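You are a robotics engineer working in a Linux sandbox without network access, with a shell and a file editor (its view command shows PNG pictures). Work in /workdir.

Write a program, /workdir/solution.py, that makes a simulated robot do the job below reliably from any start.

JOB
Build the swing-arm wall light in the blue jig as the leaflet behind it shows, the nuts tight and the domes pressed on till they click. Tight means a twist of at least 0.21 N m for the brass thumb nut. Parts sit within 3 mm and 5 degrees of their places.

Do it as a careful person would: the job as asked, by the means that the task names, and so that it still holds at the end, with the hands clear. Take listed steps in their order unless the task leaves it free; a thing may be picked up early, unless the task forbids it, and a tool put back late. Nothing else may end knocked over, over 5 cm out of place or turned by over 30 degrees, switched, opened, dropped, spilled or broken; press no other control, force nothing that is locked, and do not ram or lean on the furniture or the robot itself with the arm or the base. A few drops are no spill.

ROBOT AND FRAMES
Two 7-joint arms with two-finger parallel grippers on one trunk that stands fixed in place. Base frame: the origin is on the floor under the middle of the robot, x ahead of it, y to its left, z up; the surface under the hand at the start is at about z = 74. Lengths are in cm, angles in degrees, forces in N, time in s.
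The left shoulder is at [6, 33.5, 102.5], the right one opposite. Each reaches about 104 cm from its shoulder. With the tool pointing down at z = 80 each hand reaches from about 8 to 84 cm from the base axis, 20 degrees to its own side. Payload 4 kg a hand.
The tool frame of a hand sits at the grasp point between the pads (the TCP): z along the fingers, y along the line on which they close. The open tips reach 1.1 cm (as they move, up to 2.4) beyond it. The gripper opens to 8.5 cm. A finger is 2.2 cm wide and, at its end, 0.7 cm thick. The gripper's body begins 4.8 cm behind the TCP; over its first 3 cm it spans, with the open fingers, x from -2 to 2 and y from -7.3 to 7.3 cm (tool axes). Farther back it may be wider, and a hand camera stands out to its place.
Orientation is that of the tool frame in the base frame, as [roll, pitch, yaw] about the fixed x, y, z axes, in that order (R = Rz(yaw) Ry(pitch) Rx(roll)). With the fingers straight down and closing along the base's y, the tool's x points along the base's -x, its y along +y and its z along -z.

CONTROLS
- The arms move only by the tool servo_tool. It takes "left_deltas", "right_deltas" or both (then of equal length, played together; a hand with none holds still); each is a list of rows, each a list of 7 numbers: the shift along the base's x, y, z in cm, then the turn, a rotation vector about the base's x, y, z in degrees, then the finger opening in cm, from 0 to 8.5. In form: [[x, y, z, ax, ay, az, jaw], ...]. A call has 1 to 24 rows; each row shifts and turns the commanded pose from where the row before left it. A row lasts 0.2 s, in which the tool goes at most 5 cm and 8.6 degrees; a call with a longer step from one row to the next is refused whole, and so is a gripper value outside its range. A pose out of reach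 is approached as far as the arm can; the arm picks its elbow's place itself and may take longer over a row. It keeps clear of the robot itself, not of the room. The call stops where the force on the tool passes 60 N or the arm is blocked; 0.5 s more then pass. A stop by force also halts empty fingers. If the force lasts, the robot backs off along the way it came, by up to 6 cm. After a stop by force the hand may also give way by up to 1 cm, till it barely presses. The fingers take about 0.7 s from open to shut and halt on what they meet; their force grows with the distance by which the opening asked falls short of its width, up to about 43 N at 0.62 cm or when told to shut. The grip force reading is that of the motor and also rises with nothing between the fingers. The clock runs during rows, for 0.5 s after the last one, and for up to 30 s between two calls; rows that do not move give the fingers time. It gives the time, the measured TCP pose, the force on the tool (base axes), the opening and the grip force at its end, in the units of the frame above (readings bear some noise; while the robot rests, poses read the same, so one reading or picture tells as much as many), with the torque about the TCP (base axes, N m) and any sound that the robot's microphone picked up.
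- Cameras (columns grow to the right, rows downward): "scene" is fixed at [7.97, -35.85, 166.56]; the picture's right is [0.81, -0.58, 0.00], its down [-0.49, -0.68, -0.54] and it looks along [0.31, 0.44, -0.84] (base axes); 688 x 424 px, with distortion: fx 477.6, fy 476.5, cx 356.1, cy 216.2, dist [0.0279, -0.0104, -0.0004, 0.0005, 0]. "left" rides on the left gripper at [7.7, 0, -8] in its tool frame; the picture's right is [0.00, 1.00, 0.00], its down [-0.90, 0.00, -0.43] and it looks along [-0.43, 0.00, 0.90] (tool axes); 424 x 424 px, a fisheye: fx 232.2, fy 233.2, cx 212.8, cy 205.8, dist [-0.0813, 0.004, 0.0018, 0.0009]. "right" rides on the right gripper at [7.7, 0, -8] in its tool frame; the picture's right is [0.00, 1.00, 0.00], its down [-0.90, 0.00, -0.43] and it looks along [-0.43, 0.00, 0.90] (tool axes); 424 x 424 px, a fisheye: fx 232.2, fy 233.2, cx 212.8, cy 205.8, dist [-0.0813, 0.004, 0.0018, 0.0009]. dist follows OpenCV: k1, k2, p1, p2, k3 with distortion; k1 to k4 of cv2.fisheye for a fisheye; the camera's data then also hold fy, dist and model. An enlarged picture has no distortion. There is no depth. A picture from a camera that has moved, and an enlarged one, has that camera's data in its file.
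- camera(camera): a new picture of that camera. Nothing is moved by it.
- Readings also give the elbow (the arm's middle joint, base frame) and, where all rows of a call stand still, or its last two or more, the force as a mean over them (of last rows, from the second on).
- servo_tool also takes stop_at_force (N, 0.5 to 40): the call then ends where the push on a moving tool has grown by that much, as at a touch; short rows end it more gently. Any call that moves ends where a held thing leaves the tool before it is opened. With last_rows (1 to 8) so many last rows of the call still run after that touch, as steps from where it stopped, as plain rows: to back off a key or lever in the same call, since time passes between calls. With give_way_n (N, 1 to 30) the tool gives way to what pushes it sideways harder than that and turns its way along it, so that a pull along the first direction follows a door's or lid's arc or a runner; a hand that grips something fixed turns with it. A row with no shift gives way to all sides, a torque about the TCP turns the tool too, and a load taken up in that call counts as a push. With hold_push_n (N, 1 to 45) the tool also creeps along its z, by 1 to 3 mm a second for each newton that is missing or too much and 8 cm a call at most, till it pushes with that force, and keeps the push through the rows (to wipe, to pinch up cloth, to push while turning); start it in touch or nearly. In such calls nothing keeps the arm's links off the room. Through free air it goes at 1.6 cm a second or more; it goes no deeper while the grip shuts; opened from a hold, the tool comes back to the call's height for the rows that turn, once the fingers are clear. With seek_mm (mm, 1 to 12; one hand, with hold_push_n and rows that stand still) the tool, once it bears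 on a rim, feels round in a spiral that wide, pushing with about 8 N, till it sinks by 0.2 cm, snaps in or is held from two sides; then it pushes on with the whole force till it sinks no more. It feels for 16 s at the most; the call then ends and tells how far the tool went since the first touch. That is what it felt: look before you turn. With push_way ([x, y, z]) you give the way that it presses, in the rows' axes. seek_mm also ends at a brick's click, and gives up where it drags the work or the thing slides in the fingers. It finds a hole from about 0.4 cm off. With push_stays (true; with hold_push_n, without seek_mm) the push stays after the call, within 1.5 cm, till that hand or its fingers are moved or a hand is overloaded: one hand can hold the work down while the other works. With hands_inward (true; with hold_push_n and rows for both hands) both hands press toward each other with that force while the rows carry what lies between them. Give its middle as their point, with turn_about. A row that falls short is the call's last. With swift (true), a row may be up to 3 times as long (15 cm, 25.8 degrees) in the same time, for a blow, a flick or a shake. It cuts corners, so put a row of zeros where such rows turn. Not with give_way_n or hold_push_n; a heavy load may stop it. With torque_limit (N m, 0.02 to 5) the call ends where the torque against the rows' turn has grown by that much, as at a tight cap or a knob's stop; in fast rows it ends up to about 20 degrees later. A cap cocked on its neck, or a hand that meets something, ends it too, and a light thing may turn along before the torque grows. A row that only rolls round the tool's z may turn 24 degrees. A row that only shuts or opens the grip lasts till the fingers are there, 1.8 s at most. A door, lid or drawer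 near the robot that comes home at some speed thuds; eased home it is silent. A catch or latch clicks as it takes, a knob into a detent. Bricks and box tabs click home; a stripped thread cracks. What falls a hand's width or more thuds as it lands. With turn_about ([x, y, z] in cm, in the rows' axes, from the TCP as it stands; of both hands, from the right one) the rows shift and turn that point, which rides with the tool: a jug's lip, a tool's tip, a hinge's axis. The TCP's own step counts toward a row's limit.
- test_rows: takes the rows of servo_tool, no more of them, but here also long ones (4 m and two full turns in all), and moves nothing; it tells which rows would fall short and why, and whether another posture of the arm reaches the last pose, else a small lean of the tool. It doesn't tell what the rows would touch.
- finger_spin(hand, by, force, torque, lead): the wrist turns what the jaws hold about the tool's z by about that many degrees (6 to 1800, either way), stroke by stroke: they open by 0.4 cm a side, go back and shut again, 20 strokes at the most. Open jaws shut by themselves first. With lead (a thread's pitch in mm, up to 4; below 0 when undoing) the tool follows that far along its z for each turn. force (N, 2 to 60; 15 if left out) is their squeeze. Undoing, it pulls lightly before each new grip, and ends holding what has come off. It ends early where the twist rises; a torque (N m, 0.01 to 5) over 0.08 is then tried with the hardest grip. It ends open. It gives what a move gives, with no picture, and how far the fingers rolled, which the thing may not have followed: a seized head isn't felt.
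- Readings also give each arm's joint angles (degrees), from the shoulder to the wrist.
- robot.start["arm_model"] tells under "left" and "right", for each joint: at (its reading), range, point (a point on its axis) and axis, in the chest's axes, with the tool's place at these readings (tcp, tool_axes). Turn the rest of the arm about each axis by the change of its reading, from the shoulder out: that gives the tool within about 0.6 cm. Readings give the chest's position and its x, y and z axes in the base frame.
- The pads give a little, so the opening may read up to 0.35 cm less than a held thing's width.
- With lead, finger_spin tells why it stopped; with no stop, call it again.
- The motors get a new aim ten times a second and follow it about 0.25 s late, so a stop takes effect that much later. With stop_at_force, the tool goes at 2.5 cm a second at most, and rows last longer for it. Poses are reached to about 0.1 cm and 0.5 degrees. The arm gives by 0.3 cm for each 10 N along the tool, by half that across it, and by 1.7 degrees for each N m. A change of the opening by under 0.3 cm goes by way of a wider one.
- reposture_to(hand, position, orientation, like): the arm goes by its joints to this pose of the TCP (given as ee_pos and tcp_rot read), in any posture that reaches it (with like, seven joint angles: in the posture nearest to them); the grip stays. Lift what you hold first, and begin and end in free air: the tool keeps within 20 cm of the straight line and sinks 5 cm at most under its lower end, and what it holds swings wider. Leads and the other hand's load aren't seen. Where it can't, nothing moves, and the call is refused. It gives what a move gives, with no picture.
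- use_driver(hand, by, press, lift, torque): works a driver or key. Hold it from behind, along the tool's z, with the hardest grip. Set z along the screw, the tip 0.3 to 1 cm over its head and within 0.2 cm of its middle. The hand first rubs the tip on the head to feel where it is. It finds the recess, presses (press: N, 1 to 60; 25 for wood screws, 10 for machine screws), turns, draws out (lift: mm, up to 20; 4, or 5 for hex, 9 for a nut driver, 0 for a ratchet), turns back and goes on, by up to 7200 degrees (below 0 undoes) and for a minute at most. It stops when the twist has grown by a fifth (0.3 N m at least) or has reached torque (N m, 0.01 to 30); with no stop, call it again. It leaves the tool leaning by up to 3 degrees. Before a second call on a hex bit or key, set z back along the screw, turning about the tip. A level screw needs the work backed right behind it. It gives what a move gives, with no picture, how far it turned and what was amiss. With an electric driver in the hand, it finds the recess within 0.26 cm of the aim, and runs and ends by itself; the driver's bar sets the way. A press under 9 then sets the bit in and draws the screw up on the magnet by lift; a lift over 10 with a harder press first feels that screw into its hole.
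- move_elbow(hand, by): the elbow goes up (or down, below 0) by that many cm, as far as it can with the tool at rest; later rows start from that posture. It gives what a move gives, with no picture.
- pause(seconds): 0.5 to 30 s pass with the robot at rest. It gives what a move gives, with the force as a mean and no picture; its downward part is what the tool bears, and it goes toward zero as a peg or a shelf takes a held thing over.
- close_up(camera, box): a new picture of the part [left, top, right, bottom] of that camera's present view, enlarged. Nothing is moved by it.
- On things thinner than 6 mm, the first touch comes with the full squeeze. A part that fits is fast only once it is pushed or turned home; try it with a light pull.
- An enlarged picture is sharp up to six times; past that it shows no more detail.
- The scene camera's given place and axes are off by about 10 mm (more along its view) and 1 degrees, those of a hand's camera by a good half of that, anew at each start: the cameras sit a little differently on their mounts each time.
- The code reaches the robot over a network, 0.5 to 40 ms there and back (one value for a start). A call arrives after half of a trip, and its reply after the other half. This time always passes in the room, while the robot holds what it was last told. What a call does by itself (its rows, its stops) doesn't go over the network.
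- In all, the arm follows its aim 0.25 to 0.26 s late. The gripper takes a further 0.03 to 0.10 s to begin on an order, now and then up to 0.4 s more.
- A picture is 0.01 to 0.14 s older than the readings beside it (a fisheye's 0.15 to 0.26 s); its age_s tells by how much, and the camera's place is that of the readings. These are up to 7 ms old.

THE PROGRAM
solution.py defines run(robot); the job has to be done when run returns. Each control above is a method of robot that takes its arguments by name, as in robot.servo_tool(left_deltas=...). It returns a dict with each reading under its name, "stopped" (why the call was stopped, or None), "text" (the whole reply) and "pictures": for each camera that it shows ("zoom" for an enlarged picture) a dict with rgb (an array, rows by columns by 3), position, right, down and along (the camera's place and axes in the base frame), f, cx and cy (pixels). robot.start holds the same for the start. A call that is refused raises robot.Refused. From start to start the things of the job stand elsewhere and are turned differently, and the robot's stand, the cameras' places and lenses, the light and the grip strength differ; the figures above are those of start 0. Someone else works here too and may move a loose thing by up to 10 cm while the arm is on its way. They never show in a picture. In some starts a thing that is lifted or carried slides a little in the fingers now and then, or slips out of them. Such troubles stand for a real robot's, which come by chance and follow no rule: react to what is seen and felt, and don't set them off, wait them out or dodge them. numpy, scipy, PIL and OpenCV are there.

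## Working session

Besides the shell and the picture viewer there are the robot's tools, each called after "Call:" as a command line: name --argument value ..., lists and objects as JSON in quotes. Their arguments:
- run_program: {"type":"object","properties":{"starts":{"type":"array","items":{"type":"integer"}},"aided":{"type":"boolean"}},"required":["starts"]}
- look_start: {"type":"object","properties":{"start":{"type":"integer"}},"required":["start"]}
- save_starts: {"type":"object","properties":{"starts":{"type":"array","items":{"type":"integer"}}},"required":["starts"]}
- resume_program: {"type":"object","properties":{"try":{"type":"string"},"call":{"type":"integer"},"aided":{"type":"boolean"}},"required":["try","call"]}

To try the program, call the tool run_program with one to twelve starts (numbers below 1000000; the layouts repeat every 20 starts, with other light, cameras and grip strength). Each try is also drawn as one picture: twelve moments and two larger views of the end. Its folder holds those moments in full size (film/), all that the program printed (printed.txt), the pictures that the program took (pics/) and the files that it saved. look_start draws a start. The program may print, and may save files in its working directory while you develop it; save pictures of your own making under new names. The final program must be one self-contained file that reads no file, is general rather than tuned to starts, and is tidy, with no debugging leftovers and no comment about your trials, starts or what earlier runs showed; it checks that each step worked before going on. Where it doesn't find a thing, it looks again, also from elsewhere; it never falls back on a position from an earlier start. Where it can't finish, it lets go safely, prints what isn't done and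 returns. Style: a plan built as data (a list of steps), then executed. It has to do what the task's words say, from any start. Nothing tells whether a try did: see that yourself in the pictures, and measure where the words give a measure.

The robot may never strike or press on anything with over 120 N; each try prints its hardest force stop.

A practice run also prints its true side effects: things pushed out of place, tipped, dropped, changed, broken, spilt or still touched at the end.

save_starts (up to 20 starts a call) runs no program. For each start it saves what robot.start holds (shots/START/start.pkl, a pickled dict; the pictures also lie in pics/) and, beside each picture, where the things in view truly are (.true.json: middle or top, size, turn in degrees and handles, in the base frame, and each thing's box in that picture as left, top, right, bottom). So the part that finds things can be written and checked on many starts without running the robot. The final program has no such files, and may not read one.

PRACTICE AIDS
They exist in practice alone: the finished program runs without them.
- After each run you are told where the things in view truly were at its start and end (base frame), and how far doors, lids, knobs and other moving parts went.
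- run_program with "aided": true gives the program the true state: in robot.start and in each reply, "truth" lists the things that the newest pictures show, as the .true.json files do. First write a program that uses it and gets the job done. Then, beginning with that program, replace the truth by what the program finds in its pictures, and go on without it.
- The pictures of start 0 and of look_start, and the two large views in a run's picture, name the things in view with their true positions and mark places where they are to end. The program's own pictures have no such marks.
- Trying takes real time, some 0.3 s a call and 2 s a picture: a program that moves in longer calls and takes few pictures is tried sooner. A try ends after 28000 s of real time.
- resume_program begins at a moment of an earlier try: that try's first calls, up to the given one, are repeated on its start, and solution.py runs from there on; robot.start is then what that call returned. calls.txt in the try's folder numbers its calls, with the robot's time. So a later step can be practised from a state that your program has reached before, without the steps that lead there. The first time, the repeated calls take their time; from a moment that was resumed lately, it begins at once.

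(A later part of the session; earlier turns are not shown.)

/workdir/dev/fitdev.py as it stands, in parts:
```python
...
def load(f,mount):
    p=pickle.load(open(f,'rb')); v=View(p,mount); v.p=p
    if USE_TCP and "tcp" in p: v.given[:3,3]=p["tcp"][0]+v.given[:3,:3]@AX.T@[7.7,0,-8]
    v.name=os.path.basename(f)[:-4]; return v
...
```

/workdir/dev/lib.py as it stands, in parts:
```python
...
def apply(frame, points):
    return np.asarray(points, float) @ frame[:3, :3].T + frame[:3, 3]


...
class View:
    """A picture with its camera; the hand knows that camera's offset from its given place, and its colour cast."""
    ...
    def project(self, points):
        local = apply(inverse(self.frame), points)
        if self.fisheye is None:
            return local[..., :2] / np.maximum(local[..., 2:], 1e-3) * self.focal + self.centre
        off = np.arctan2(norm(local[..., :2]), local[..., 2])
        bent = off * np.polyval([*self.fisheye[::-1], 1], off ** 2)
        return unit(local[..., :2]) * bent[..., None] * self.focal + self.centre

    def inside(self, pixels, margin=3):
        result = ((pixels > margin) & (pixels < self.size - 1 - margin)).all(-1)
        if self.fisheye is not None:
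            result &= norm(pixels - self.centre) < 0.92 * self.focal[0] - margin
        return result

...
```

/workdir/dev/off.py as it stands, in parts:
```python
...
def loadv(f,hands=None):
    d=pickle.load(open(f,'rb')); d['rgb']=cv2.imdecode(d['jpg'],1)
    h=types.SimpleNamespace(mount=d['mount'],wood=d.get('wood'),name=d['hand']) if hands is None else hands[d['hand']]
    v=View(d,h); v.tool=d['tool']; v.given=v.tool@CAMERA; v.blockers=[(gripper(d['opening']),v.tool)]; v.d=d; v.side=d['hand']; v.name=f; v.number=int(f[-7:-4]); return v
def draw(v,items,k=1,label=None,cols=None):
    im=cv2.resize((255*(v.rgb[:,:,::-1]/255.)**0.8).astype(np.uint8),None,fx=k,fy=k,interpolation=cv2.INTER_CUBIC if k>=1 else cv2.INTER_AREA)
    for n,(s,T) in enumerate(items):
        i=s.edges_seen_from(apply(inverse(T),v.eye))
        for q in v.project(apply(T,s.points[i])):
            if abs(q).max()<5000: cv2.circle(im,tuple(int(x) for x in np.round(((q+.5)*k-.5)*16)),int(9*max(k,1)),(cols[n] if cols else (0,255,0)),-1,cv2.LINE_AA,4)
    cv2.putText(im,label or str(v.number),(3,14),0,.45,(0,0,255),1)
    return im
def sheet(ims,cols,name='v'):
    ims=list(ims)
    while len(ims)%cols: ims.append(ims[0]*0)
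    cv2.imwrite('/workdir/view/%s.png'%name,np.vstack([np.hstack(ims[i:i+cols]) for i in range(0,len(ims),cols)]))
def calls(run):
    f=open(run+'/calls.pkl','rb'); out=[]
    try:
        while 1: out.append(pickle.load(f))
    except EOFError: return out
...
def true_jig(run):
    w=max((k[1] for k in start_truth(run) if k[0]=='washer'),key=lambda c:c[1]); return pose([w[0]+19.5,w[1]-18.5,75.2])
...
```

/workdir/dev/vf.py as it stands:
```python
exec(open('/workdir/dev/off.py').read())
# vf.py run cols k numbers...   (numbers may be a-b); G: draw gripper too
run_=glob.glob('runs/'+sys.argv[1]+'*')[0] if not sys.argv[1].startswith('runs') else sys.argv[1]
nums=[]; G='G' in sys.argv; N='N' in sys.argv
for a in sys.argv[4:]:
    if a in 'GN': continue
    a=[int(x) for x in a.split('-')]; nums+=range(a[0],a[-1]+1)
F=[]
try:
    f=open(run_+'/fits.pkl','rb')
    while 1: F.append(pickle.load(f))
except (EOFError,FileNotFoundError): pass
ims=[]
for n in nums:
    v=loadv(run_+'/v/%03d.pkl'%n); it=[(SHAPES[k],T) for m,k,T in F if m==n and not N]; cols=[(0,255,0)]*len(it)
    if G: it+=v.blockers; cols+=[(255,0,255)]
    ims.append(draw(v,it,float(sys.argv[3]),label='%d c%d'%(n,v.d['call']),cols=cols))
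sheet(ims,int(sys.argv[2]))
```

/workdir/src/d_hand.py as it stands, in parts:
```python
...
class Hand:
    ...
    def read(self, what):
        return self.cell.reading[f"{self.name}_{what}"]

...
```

View /workdir/runs/020_start3/film.png

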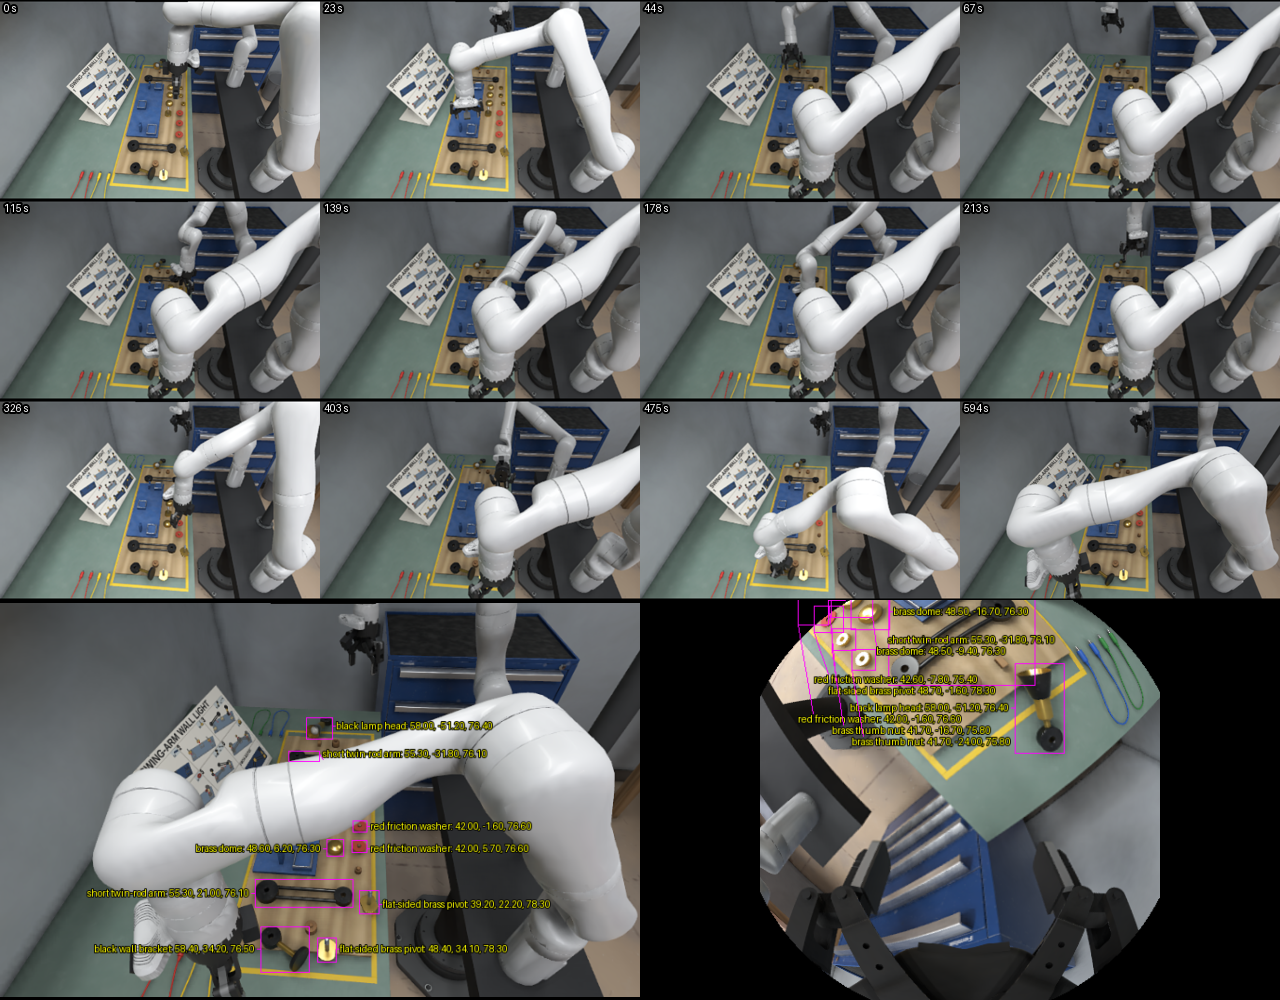

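```bash
cd /workdir && cat > /tmp/t.py <<'E'
exec(open('/workdir/dev/off.py').read())
for run in sorted(glob.glob('runs/019*')+glob.glob('runs/020*')):
    C=calls(run); out=[]
    for h in ('left','right'):
        E=np.array([r[h+'_elbow']+[i] for i,(n,kw,r) in enumerate(C[1:],1) if 'time' in r])
        lo=E[E[:,2].argmin()]; o=E[np.abs(E[:,1]).argmax()]; out+= [h, 'low',lo.round(0),'out',o.round(0)]
    print(run[5:],*out,[i for i,c in enumerate(C[1:],1) if 'leant' in c[2]['text']])
C=calls('runs/020_start0')
for i in (74,75,76,77,97,98,151,152,153,154,155,156,157):
    r=C[i][2]
    if 'time' in r: print(i,r['right_elbow'],r['right_ee_pos'],r['right_tcp_rot'],r['right_joint angles'],'L',r['left_elbow'],r['left_joint angles'])
print(C[75][2]['text'][-500:])
print(C[0]['arm_model']['right'])
E
python3 /tmp/t.py; grep -c UNDERSIDE runs/020_start3/log.txt; python3 dev/vf.py 020_start3 3 0.8 $(grep UNDERSIDE runs/020_start3/log.txt | awk '{print $NF}')
```

```text
019_start11 left low [ 19.  -3. 119. 735.] out [  22.   54.  135. 1181.] right low [ 35.  -8. 121. 468.] out [  20.  -59.  133. 1200.] []
019_start13 left low [ 40.  45. 124. 418.] out [ 30.  47. 134. 269.] right low [ 28.  -2. 120. 494.] out [ 26. -48. 136.  45.] []
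019_start14 left low [ 40.  45. 124. 594.] out [ 26.  50. 135. 763.] right low [ 43. -19. 117. 298.] out [ 32. -53. 128. 292.] []
019_start15 left low [ 42.  41. 123. 473.] out [ 14.  45. 142. 620.] right low [ 44. -32. 120. 556.] out [ 26. -52. 134.  92.] []
019_start18 left low [ 33.   5. 119. 528.] out [ 26.  58. 130. 286.] right low [ 44. -41. 119. 356.] out [ 13. -47. 142. 165.] []
019_start19 left low [  23.   -2.  119. 1281.] out [ 24.  59. 130. 477.] right low [ 41. -43. 123. 548.] out [ 24. -53. 134. 161.] []
019_start20 left low [ 44.  37. 120. 601.] out [ 34.  56. 124. 354.] right low [ 22.  -0. 123. 443.] out [ 16. -38. 143.  90.] []
019_start21 left low [ 19.  -2. 121. 678.] out [ 26.  57. 131. 397.] right low [ 29.  -5. 124. 370.] out [ 13. -54. 139. 547.] []
019_start4 left low [  17.   -2.  123. 1450.] out [ 17.  63. 130. 516.] right low [ 40. -49. 121. 364.] out [ 39. -49. 122. 362.] []
019_start5 left low [ 44.  37. 120. 553.] out [ 31.  54. 129. 267.] right low [ 45. -38. 118. 386.] out [ 14. -52. 140. 304.] []
019_start8 left low [ 44.  32. 120. 631.] out [ 36.  53. 124. 329.] right low [ 38. -53. 121. 178.] out [ 16. -62. 132. 493.] []
019_start9 left low [ 43.  25. 121. 484.] out [ 40.  42. 126. 433.] right low [ 21.  -1. 125. 357.] out [ 28. -54. 131. 180.] []
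020_start0 left low [ 36.  62. 100. 182.] out [ 31.  66. 104. 159.] right low [ 36. -62. 106.  79.] out [ 36. -62. 106.  98.] [75, 98, 99, 100, 102, 104]
020_start3 left low [ 36.  62.  99. 266.] out [ 26.  68. 115. 220.] right low [ 35. -64. 102.  76.] out [ 34. -64. 103.  99.] [76, 77, 78, 80, 82, 99, 100, 101, 103, 105]
74 [28.18, -19.14, 135.53] [36.7, -1.78, 79.78] [-179.9, 0.0, 45.0] [32.8, 38.7, -18.4, 106.5, 18.7, 37.7, -17.4] L [17.24, 34.08, 143.0] [-1.8, 15.2, 25.0, 93.5, -6.8, 72.9, 78.0]
75 [36.0, -62.1, 106.21] [41.09, -2.01, 91.07] [-104.8, -7.4, 1.8] [-42.7, 85.8, -75.3, 123.5, 6.7, 8.6, 7.9] L [17.24, 34.08, 143.0] [-1.8, 15.2, 25.0, 93.6, -6.8, 72.8, 78.0]
76 [36.02, -62.1, 106.44] [41.09, -2.0, 91.04] [-104.9, -7.4, 1.8] [-42.6, 85.7, -75.3, 123.5, 6.7, 8.6, 7.9] L [17.24, 34.08, 143.0] [-1.8, 15.2, 25.0, 93.6, -6.8, 72.8, 78.0]
77 [36.02, -62.1, 106.44] [41.1, -2.0, 91.04] [-104.9, -7.5, 1.8] [-42.6, 85.7, -75.3, 123.5, 6.7, 8.6, 7.9] L [15.78, 33.67, 143.34] [-1.7, 13.3, 24.8, 85.4, -5.7, 82.5, 76.7]
97 [28.42, -19.93, 135.83] [43.64, -9.05, 79.52] [-179.9, 0.1, 38.8] [31.8, 37.9, -0.7, 105.3, 0.6, 36.8, 6.0] L [17.04, 33.89, 143.01] [-2.3, 15.0, 24.0, 93.6, -6.5, 72.9, 77.5]
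98 [35.84, -62.39, 106.18] [42.35, -2.43, 91.28] [-153.8, -74.1, 62.7] [-43.1, 85.9, -75.5, 121.3, 3.6, 11.2, 86.2] L [17.04, 33.89, 143.01] [-2.3, 15.0, 24.0, 93.6, -6.5, 72.9, 77.5]
151 [15.96, -37.82, 143.28] [44.17, -47.31, 102.25] [-180.0, 0.2, 49.4] [-22.8, 15.2, -2.8, 93.2, 1.0, 71.7, 69.1] L [22.46, 19.67, 138.77] [40.7, 30.3, 11.4, 120.7, -11.1, 30.0, 6.8]
152 [15.96, -37.82, 143.28] [44.16, -47.31, 102.25] [179.9, 0.2, 49.5] [-22.8, 15.2, -2.8, 93.2, 1.0, 71.7, 69.1] L [35.32, 63.11, 101.18] [-44.0, 92.6, -77.0, 121.1, -30.2, 15.2, 130.2]
153 [35.42, -51.38, 126.41] [42.36, -14.3, 96.49] [-89.8, 0.3, 0.0] [-31.2, 55.6, -17.3, 117.8, -66.8, 80.0, 77.1] L [35.26, 62.99, 101.33] [-44.0, 92.5, -77.0, 121.1, -30.2, 15.1, 130.1]
154 [38.24, -46.75, 125.84] [42.39, -5.54, 96.35] [-89.9, 0.2, 0.0] [-22.1, 56.8, -22.8, 121.0, -78.9, 72.3, 82.1] L [35.26, 62.99, 101.33] [-44.0, 92.5, -77.0, 121.1, -30.2, 15.2, 130.1]
155 [38.06, -46.71, 125.84] [42.23, -5.56, 96.54] [-89.9, 0.2, 0.0] [-22.2, 56.5, -22.8, 121.4, -79.0, 72.2, 82.2] L [35.26, 62.99, 101.33] [-44.0, 92.5, -77.0, 121.1, -30.2, 15.1, 130.1]
156 [39.12, -44.8, 125.85] [42.16, -2.19, 96.62] [-89.9, 0.2, -0.1] [-18.4, 56.9, -24.9, 121.8, -84.2, 69.8, 84.1] L [35.26, 62.99, 101.33] [-44.0, 92.5, -77.0, 121.1, -30.2, 15.2, 130.1]
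157 [39.12, -44.8, 125.85] [42.17, -2.21, 96.6] [-90.0, -0.4, -0.1] [-18.4, 56.8, -24.9, 121.8, -84.2, 69.7, 84.7] L [35.32, 63.07, 101.29] [-44.1, 92.8, -77.0, 121.1, -30.0, 15.2, 130.3]
int angles: [-42.7, 85.8, -75.3, 123.5, 6.7, 8.6, 7.9]
right_elbow: [36.0, -62.1, 106.21]
right joints allow a turn about the tool's z of: [260.0, -240.0]
the right upper arm leant on something, up to 48 N
chest position: [0.02, -0.0, 102.48]
chest axes: [[1.0, 0.0, 0.0], [0.0, 1.0, 0.0], [0.0, 0.0, 1.0]]
hardest press of base, trunk or arm so far: 43 N
stops so far: 1
stopped in row 17 (right hand): the arm was blocked (upper arm on something outside); the commanded pose is now the measured one
{'at': [-12.98, 31.73, -51.25, 79.95, 24.62, 79.88, 141.72], 'range': [[-175.0, 175.0], [-126.0, 126.0], [-175.0, 175.0], [2.0, 145.0], [-175.0, 175.0], [-117.0, 117.0], [-175.0, 175.0]], 'point': [[6.0, -33.0, -12.84], [5.88, -33.52, 0.0], [16.52, -36.63, 17.89], [26.98, -38.63, 36.05], [42.76, -25.44, 32.65], [50.94, -18.96, 30.79], [50.93, -18.95, 14.04]], 'axis': [[0.0, 0.0, 1.0], [0.2247, 0.9744, 0.0], [-0.5124, 0.1182, -0.8506], [-0.5057, 0.759, 0.4101], [-0.7728, -0.6098, 0.1757], [-0.6195, 0.785, -0.0001], [-0.0001, 0.0001, 1.0]], 'slides': [False, False, False, False, False, False, False], 'tcp': [50.93, -18.95, -0.16], 'tool_axes': [[-1.0, 0.0001, -0.0001], [0.0001, 1.0, -0.0001], [0.0001, -0.0001, -1.0]]}
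3
```

View /workdir/view/v.png

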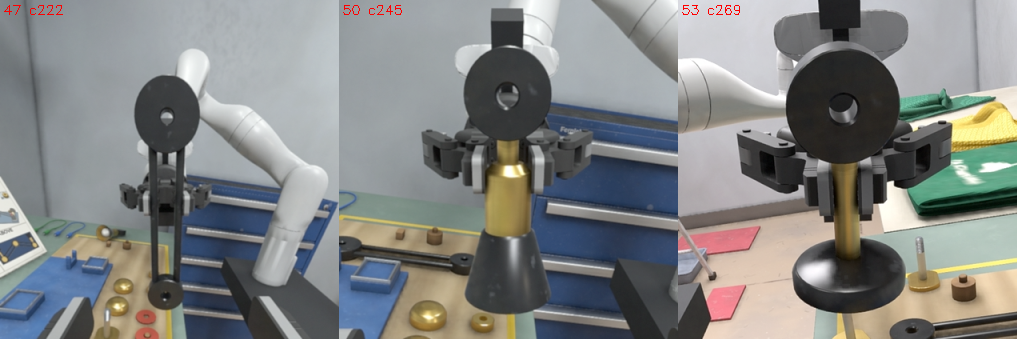

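```bash
cd /workdir && python3 -c "
import cv2,numpy as np
ims=[]
for s in range(20):
    a=[cv2.resize(cv2.imread(f'shots/{s}/pics/000_{c}.png'),(170,170),interpolation=cv2.INTER_AREA) for c in ('left','right')]
    im=np.hstack(a); cv2.putText(im,str(s),(3,14),0,.5,(0,255,255),1); ims.append(im)
cv2.imwrite('view/v.png',np.vstack([np.hstack(ims[i:i+4]) for i in range(0,20,4)]))"
```

```text
(no output)
```

View /workdir/view/v.png

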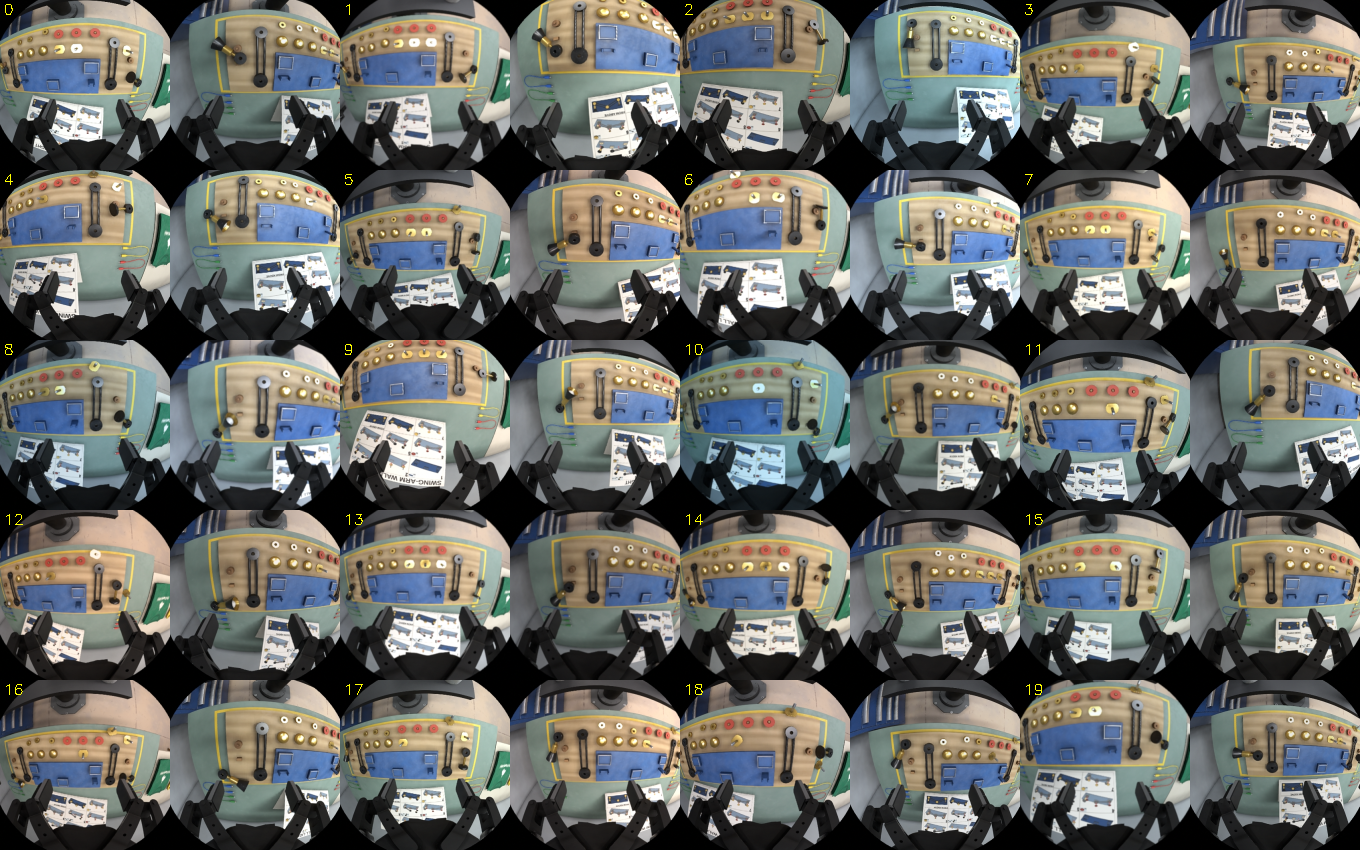

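```bash
cd /workdir && cat > /tmp/t.py <<'E'
exec(open('/workdir/dev/off.py').read())
ims=[]
def lines(v,jig,k):
    im=draw(v,[],k)
    for y,col in ((-58,(0,255,0)),(-64,(0,255,255)),(-70,(0,0,255))):
        for seg in ([(-80,y,25),(-10,y,25)],[(-80,y,-75),(-10,y,-75)],[(-20,y,-75),(-20,y,25)]):
            q=v.project(apply(jig,np.linspace(*np.array(seg,float),60)))
            for p in q[v.inside(q,0)]: cv2.circle(im,tuple(int(x) for x in p*k),1,col,-1)
    return im
for run,n in (('runs/020_start3',47),('runs/020_start3',50)):
    v=loadv(run+'/v/%03d.pkl'%n); ims.append(lines(v,v.d['jig'],1.0))
for s in (0,3,12,16):
    P=pickle.load(open(f'shots/{s}/start.pkl','rb'))['pictures']['right']
    v=View(P,types.SimpleNamespace(mount=np.zeros(6))); v.number=s; jig=true_jig(f'x_start{s}'); print(s,jig[:3,3]); ims.append(lines(v,jig,1.0))
sheet(ims,3)
E
python3 /tmp/t.py
```

```text
0 [56.5  9.5 75.2]
3 [61.5 -5.5 75.2]
12 [61.5  9.5 75.2]
16 [61.5  9.5 75.2]
```

View /workdir/view/v.png

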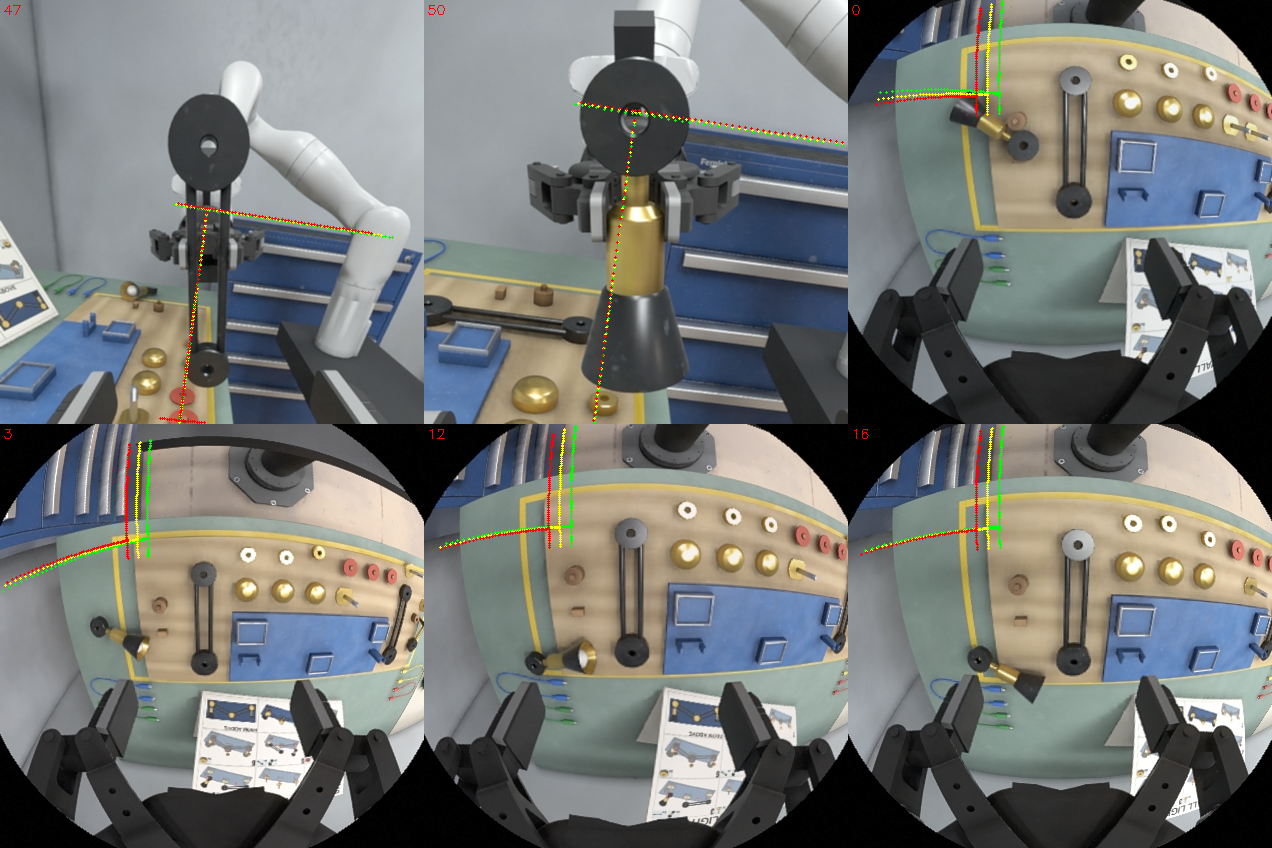

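```bash
cd /workdir; ls; wc -l src/*.py; cat build.py; ls runs | tail -5
```

```text
build.py
dev
mont.py
pics
runs
sheet.py
shots
solution.py
src
start0
tr.py
view
  145 src/a_geometry.py
   86 src/a_kit.py
  168 src/b_pictures.py
  229 src/c_finder.py
  242 src/d_hand.py
  241 src/e_cell.py
  194 src/f_grips.py
  407 src/g_skills.py
   63 src/h_plan.py
 1775 total
import sys,glob,re,pickle
import numpy as np
# build.py [final|lib] [extra.py] [RUN:CALL]
args=sys.argv[1:]; final='final' in args; extra=[a for a in args if a.endswith('.py')]
s=''.join(open(f).read() for f in sorted(glob.glob('/workdir/src/*.py')))
if final:
    s=''.join(l for l in s.splitlines(True) if not l.rstrip().endswith('#D'))
else:
    s+=''.join('\n\n'+open(f).read() for f in extra)
    for a in args:
        if ':' in a:
            run,call=a.split(':'); f=open(glob.glob('/workdir/runs/'+run+'*')[0]+'/states.pkl','rb'); S={}
            try:
                while 1: c,st=pickle.load(f); S[c]=st
            except EOFError: pass
            print('states',[(c,len(st['placed'])) for c,st in S.items()])
            np.set_printoptions(precision=10)
            s+='\nfrom numpy import array\nRESUME = '+repr((int(call),S[int(call)]))+'\n'
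    s+=open('/workdir/dev/devtools.py').read()
compile(s,'solution.py','exec')
open('/workdir/solution.py' if 'lib' not in args else '/workdir/dev/lib.py','w').write(s)
019_start5
019_start8
019_start9
020_start0
020_start3
```

```bash
cd /workdir; cat src/a_geometry.py src/a_kit.py
```

```text
import contextlib
import functools
import itertools
from collections import Counter, namedtuple

import cv2
import numpy as np
from scipy.spatial import ConvexHull, cKDTree
from scipy.spatial.transform import Rotation

# ---------------------------------------------------------------- poses (4 x 4; cm, degrees)

X, Y, Z = np.eye(3)


def turn(vector):
    return cv2.Rodrigues(np.radians(np.asarray(vector, float)))[0]


def turn_vector(matrix):
    return Rotation.from_matrix(matrix).as_rotvec(degrees=True)


def pose(place=(0, 0, 0), axes=np.eye(3)):
    result = np.eye(4)
    result[:3, :3], result[:3, 3] = axes, place
    return result


def inverse(frame):
    return pose(-frame[:3, :3].T @ frame[:3, 3], frame[:3, :3].T)


def apply(frame, points):
    return np.asarray(points, float) @ frame[:3, :3].T + frame[:3, 3]


def shifted(frame, by):
    return pose(frame[:3, 3] + by, frame[:3, :3])


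def nudged(frame, step):
    """The frame shifted and turned by six numbers along its own axes."""
    return frame @ pose(step[:3], turn(step[3:6]))


def norm(vector):
    return np.linalg.norm(vector, axis=-1)


def unit(vector):
    return vector / np.maximum(norm(vector), 1e-9)[..., None]


def angle_between(a, b):
    return np.degrees(np.arctan2(norm(np.cross(a, b)), np.dot(a, b)))


def turn_onto(a, b):
    """The rotation vector of the smallest turn that lays direction a on direction b."""
    return unit(np.cross(a, b)) * angle_between(a, b)


def heading(vector):
    return np.degrees(np.arctan2(vector[1], vector[0]))


def wrapped(angle, period=360):
    return (angle + period / 2) % period - period / 2


def tilt(frame):
    return angle_between(frame[:3, 2], Z)


# ---------------------------------------------------------------- shapes

BLACK, BRASS, RED, OTHER = range(4)


def lathe(profile, centre=(0, 0, 0), axis=Z, sides=36):
    """The corners of a turned solid; profile lists (height along the axis, radius)."""
    angles = np.arange(sides) * 2 * np.pi / sides
    ring = np.outer(np.cos(angles), np.roll(axis, 1)) + np.outer(np.sin(angles), np.roll(axis, 2))
    return np.vstack([np.add(centre, height * axis) + radius * ring for height, radius in profile])


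def box(x, y, z):
    return np.array(list(itertools.product(x, y, z)), float)


class Shape:
    """A thing made of convex solids (colour, corners), with the rims of holes drawn on its faces."""

    def __init__(self, solids, rims=(), spacing=0.35):
        self.colours, solids = zip(*solids)
        self.solids, self.planes, edges = solids, [], []
        for index, corners in enumerate(solids):
            hull = ConvexHull(corners)
            self.planes.append(np.unique(hull.equations.round(5), axis=0))
            for face, others in enumerate(hull.neighbors):
                for corner, other in enumerate(others):
                    one, two = hull.equations[face, :3], hull.equations[other, :3]
                    if face < other and one @ two < 0.99999:
                        a, b = corners[np.delete(hull.simplices[face], corner)]
                        edges.append((a, b, one, two, index))
        for centre, normal, radius in rims:
            ring = lathe([(0, radius)], centre, np.abs(normal), 24)
            edges += [(a, b, normal, normal, -1) for a, b in zip(ring, np.roll(ring, 1, 0))]
        rows = []
        for a, b, one, two, index in edges:
            count = int(np.ceil(norm(b - a) / spacing - 0.3)) or 1
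            rows += [np.r_[a + (b - a) * (k + 0.5) / count, unit(b - a), one, two, index] for k in range(count)]
        rows = np.array(rows)
        self.points, self.tangents, self.side_a, self.side_b = (rows[:, k:k + 3] for k in (0, 3, 6, 9))
        self.owner = rows[:, 12].astype(int)
        self.crease = ((self.side_a * self.side_b).sum(1) < 0.8) | (self.owner < 0)
        self.colour = np.array([*self.colours, OTHER])[self.owner]
        self.inner = self.points + 0.45 * (np.array([solid.mean(0) for solid in solids])[self.owner] - self.points)
        self.corners = np.vstack(solids)
        self.middle = (self.corners.min(0) + self.corners.max(0)) / 2
        self.radius = norm(self.corners - self.middle).max()

    def hits(self, eye, points, margin=0.0):
        """For each solid and point: how far along the line from the eye to the point it is entered (inf: never)."""
        entries = []
        for planes in self.planes:
            start = planes[:, :3] @ eye + planes[:, 3] - margin
            rate = (points - eye) @ planes[:, :3].T
            where = -start / np.where(np.abs(rate) < 1e-9, 1e-9, rate)
            enter = np.where(rate < 0, where, 0).max(1)
            leave = np.where(rate < 0, np.inf, where).min(1)
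            entries.append(np.where((enter > 0) & (enter < leave), enter, np.inf))
        return np.array(entries)

    def gap(self, points):
        """Roughly the distance of each point from the surface; below zero inside."""
        return np.min([(points @ planes[:, :3].T + planes[:, 3]).max(1) for planes in self.planes], axis=0)

    def edges_seen_from(self, eye):
        """The indices of the edge points that show."""
        sight = eye - self.points
        front_a, front_b = (sight * self.side_a).sum(1) > 0, (sight * self.side_b).sum(1) > 0
        index = np.flatnonzero((front_a != front_b) | (self.crease & front_a))
        return index[self.hits(eye, self.points[index], -0.02).min(0) > 0.999]


# ---------------------------------------------------------------- the kit (its measures in cm)

EYE_RADIUS, ARM_HALF, WASHER_HALF, NUT_HALF, NUT_LEAD = 2.3, 9.5, 0.2, 0.65, 0.15
BASE_HEIGHT, PIVOT_HEIGHT, DOME_HEIGHT = 0.6, 6.23, 2.2
BOARD_HEIGHT, PLATE_TOP, POCKET_FLOOR, POCKET_RIM = 1.2, 1.2, 2.62, 3.16
ROUND = ("washer", "nut", "dome")
SLOPES = {"lamp": -9, "bracket": -12}
FORKS = {"left": (0.8, 17.22), "right": (1.0, -17.22)}
POCKETS = {"left": (-5.0, 17.22), "middle": (3.0, 0.0), "right": (-5.0, -17.22)}


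def disc(radius, half, x=0.0):
    return lathe([(-half, radius), (half, radius)], (x, 0, 0))


def bore(half, radius=0.6, x=0.0):
    return [((x, 0, side * half), side * Z, radius) for side in (-1, 1)]


def ridge(centre, along, half_length, half_width, heights):
    """A wall with a bevelled top; heights are those of its foot, its shoulder and its crest."""
    across = np.cross(Z, along)
    return np.array([np.add(centre, end * half_length * along + side * width * across + height * Z)
                     for end in (-1, 1) for side in (-1, 1)
                     for width, height in zip((half_width, half_width, 0.09), heights)])


def jig_solids():
    """The jig's origin is on the board under it; x points away from the robot."""
    solids = [box((-8.46, 7.95), (-20.97, 20.97), (0, PLATE_TOP))]
    for x, y in POCKETS.values():
        solids.append(box((x - 2.48, x + 2.48), (y - 2.99, y + 2.99), (PLATE_TOP, POCKET_FLOOR)))
        for side in (-1, 1):
            solids.append(ridge((x, y + side * 2.74, 0), X, 2.48, 0.25, (POCKET_FLOOR, 2.87, POCKET_RIM)))
            solids.append(ridge((x + side * 2.23, y, 0), Y, 2.99, 0.25, (POCKET_FLOOR, 2.87, POCKET_RIM)))
    for x, y, half, heights in ((0.8, 17.2, 1.38, (5.78, 6.37, 6.87)), (1.0, -17.2, 2.18, (2.71, 4.19, 4.66))):
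        solids.append(box((x - 0.49, x + 0.49), (y - half, y + half), (PLATE_TOP, heights[0])))
        solids += [ridge((x, y + side * (half - 0.34), 0), X, 0.49, 0.34, heights) for side in (-1, 1)]
    return [(OTHER, solid) for solid in solids]


def peg_solids():
    """The wooden pegs and the rest on the board, in the jig's frame."""
    solids = [box((-4.5, -3.5), (-36, -34), (0, 1.2))]
    for x, y, height in ((-10, -35, 1.6), (-9, 35, 1.9), *((-19.5, y, 1.2) for y in (3.9, 11.2, 18.5))):
        solids.append(lathe([(0, 1.4), (height, 1.4)], (x, y, 0), sides=12))
        solids.append(lathe([(height, 0.42), (height + 0.85, 0.42)], (x, y, 0), sides=8))
    return [(OTHER, solid) for solid in solids]


def pivot_solids():
    arc = np.linspace(-1, 1, 11) * np.arcsin(1.85 / 2.36)
    base = np.array([(2.36 * np.sin(a), side * 2.36 * np.cos(a), z)
                     for a in arc for side in (-1, 1) for z in (0, BASE_HEIGHT)])
    stud = lathe([(BASE_HEIGHT, 0.495), (PIVOT_HEIGHT - 0.24, 0.495), (PIVOT_HEIGHT, 0.3)], sides=20)
    return [(BRASS, base), (OTHER, stud)]


def turned_along_x(colour, *profile, y=0.0, sides=36):
    return colour, lathe(profile, (0, y, 0), X, sides)


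JIG = Shape(jig_solids())
PEGS = Shape(peg_solids(), spacing=1.0)
BOARD = Shape([(OTHER, box((-23, 9), (-40, 40), (-BOARD_HEIGHT, 0)))], spacing=1.0)
TABLE = Shape([(OTHER, box((-45, 45), (-80, 80), (-6, -BOARD_HEIGHT))),
               (OTHER, np.vstack([box((15, 30), (-45, 45), [-BOARD_HEIGHT]), box((22, 30), (-45, 45), [35])]))],
              spacing=20)
EYE = Shape([(BLACK, disc(EYE_RADIUS, 0.86))], bore(0.86), spacing=0.2)
SHAPES = {
    "pivot": Shape(pivot_solids()),
    "washer": Shape([(RED, disc(2.0, WASHER_HALF - 0.04))], bore(WASHER_HALF - 0.04, 0.63)),
    "nut": Shape([(BRASS, lathe([(-0.65, 1.31), (-0.55, 1.4), (0.55, 1.4), (0.65, 1.31)]))], bore(NUT_HALF, 0.53)),
    "dome": Shape([(BRASS, lathe([(0, 2.3), (1.2, 2.3), (1.65, 2.05), (1.95, 1.6), (DOME_HEIGHT, 0.87)]))]),
    "arm": Shape([(BLACK, disc(EYE_RADIUS, 0.86, -ARM_HALF)), (BLACK, disc(2.9, 0.86, ARM_HALF)),
                  *(turned_along_x(BLACK, (-8.2, 0.44), (7.5, 0.44), y=y, sides=12) for y in (-1.36, 1.36))],
                 bore(0.86, x=-ARM_HALF) + bore(0.86, x=ARM_HALF)),
    "lamp": Shape([(BLACK, disc(EYE_RADIUS, 0.86)), turned_along_x(BRASS, (2.2, 0.6), (3.58, 0.6), sides=20),
                   turned_along_x(BRASS, (3.58, 0.89), (4.12, 1.39), (7.61, 1.39)),
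                   turned_along_x(BLACK, (7.61, 1.56), (11.96, 2.8))], bore(0.86)),
    "bracket": Shape([(BLACK, disc(EYE_RADIUS, 0.86)), turned_along_x(BRASS, (2.2, 0.59), (7.6, 0.59), sides=20),
                      turned_along_x(BLACK, (7.5, 1.0), (7.72, 2.45), (7.9, 2.7), (8.2, 2.8), (8.72, 2.79))],
                     bore(0.86)),
}
```

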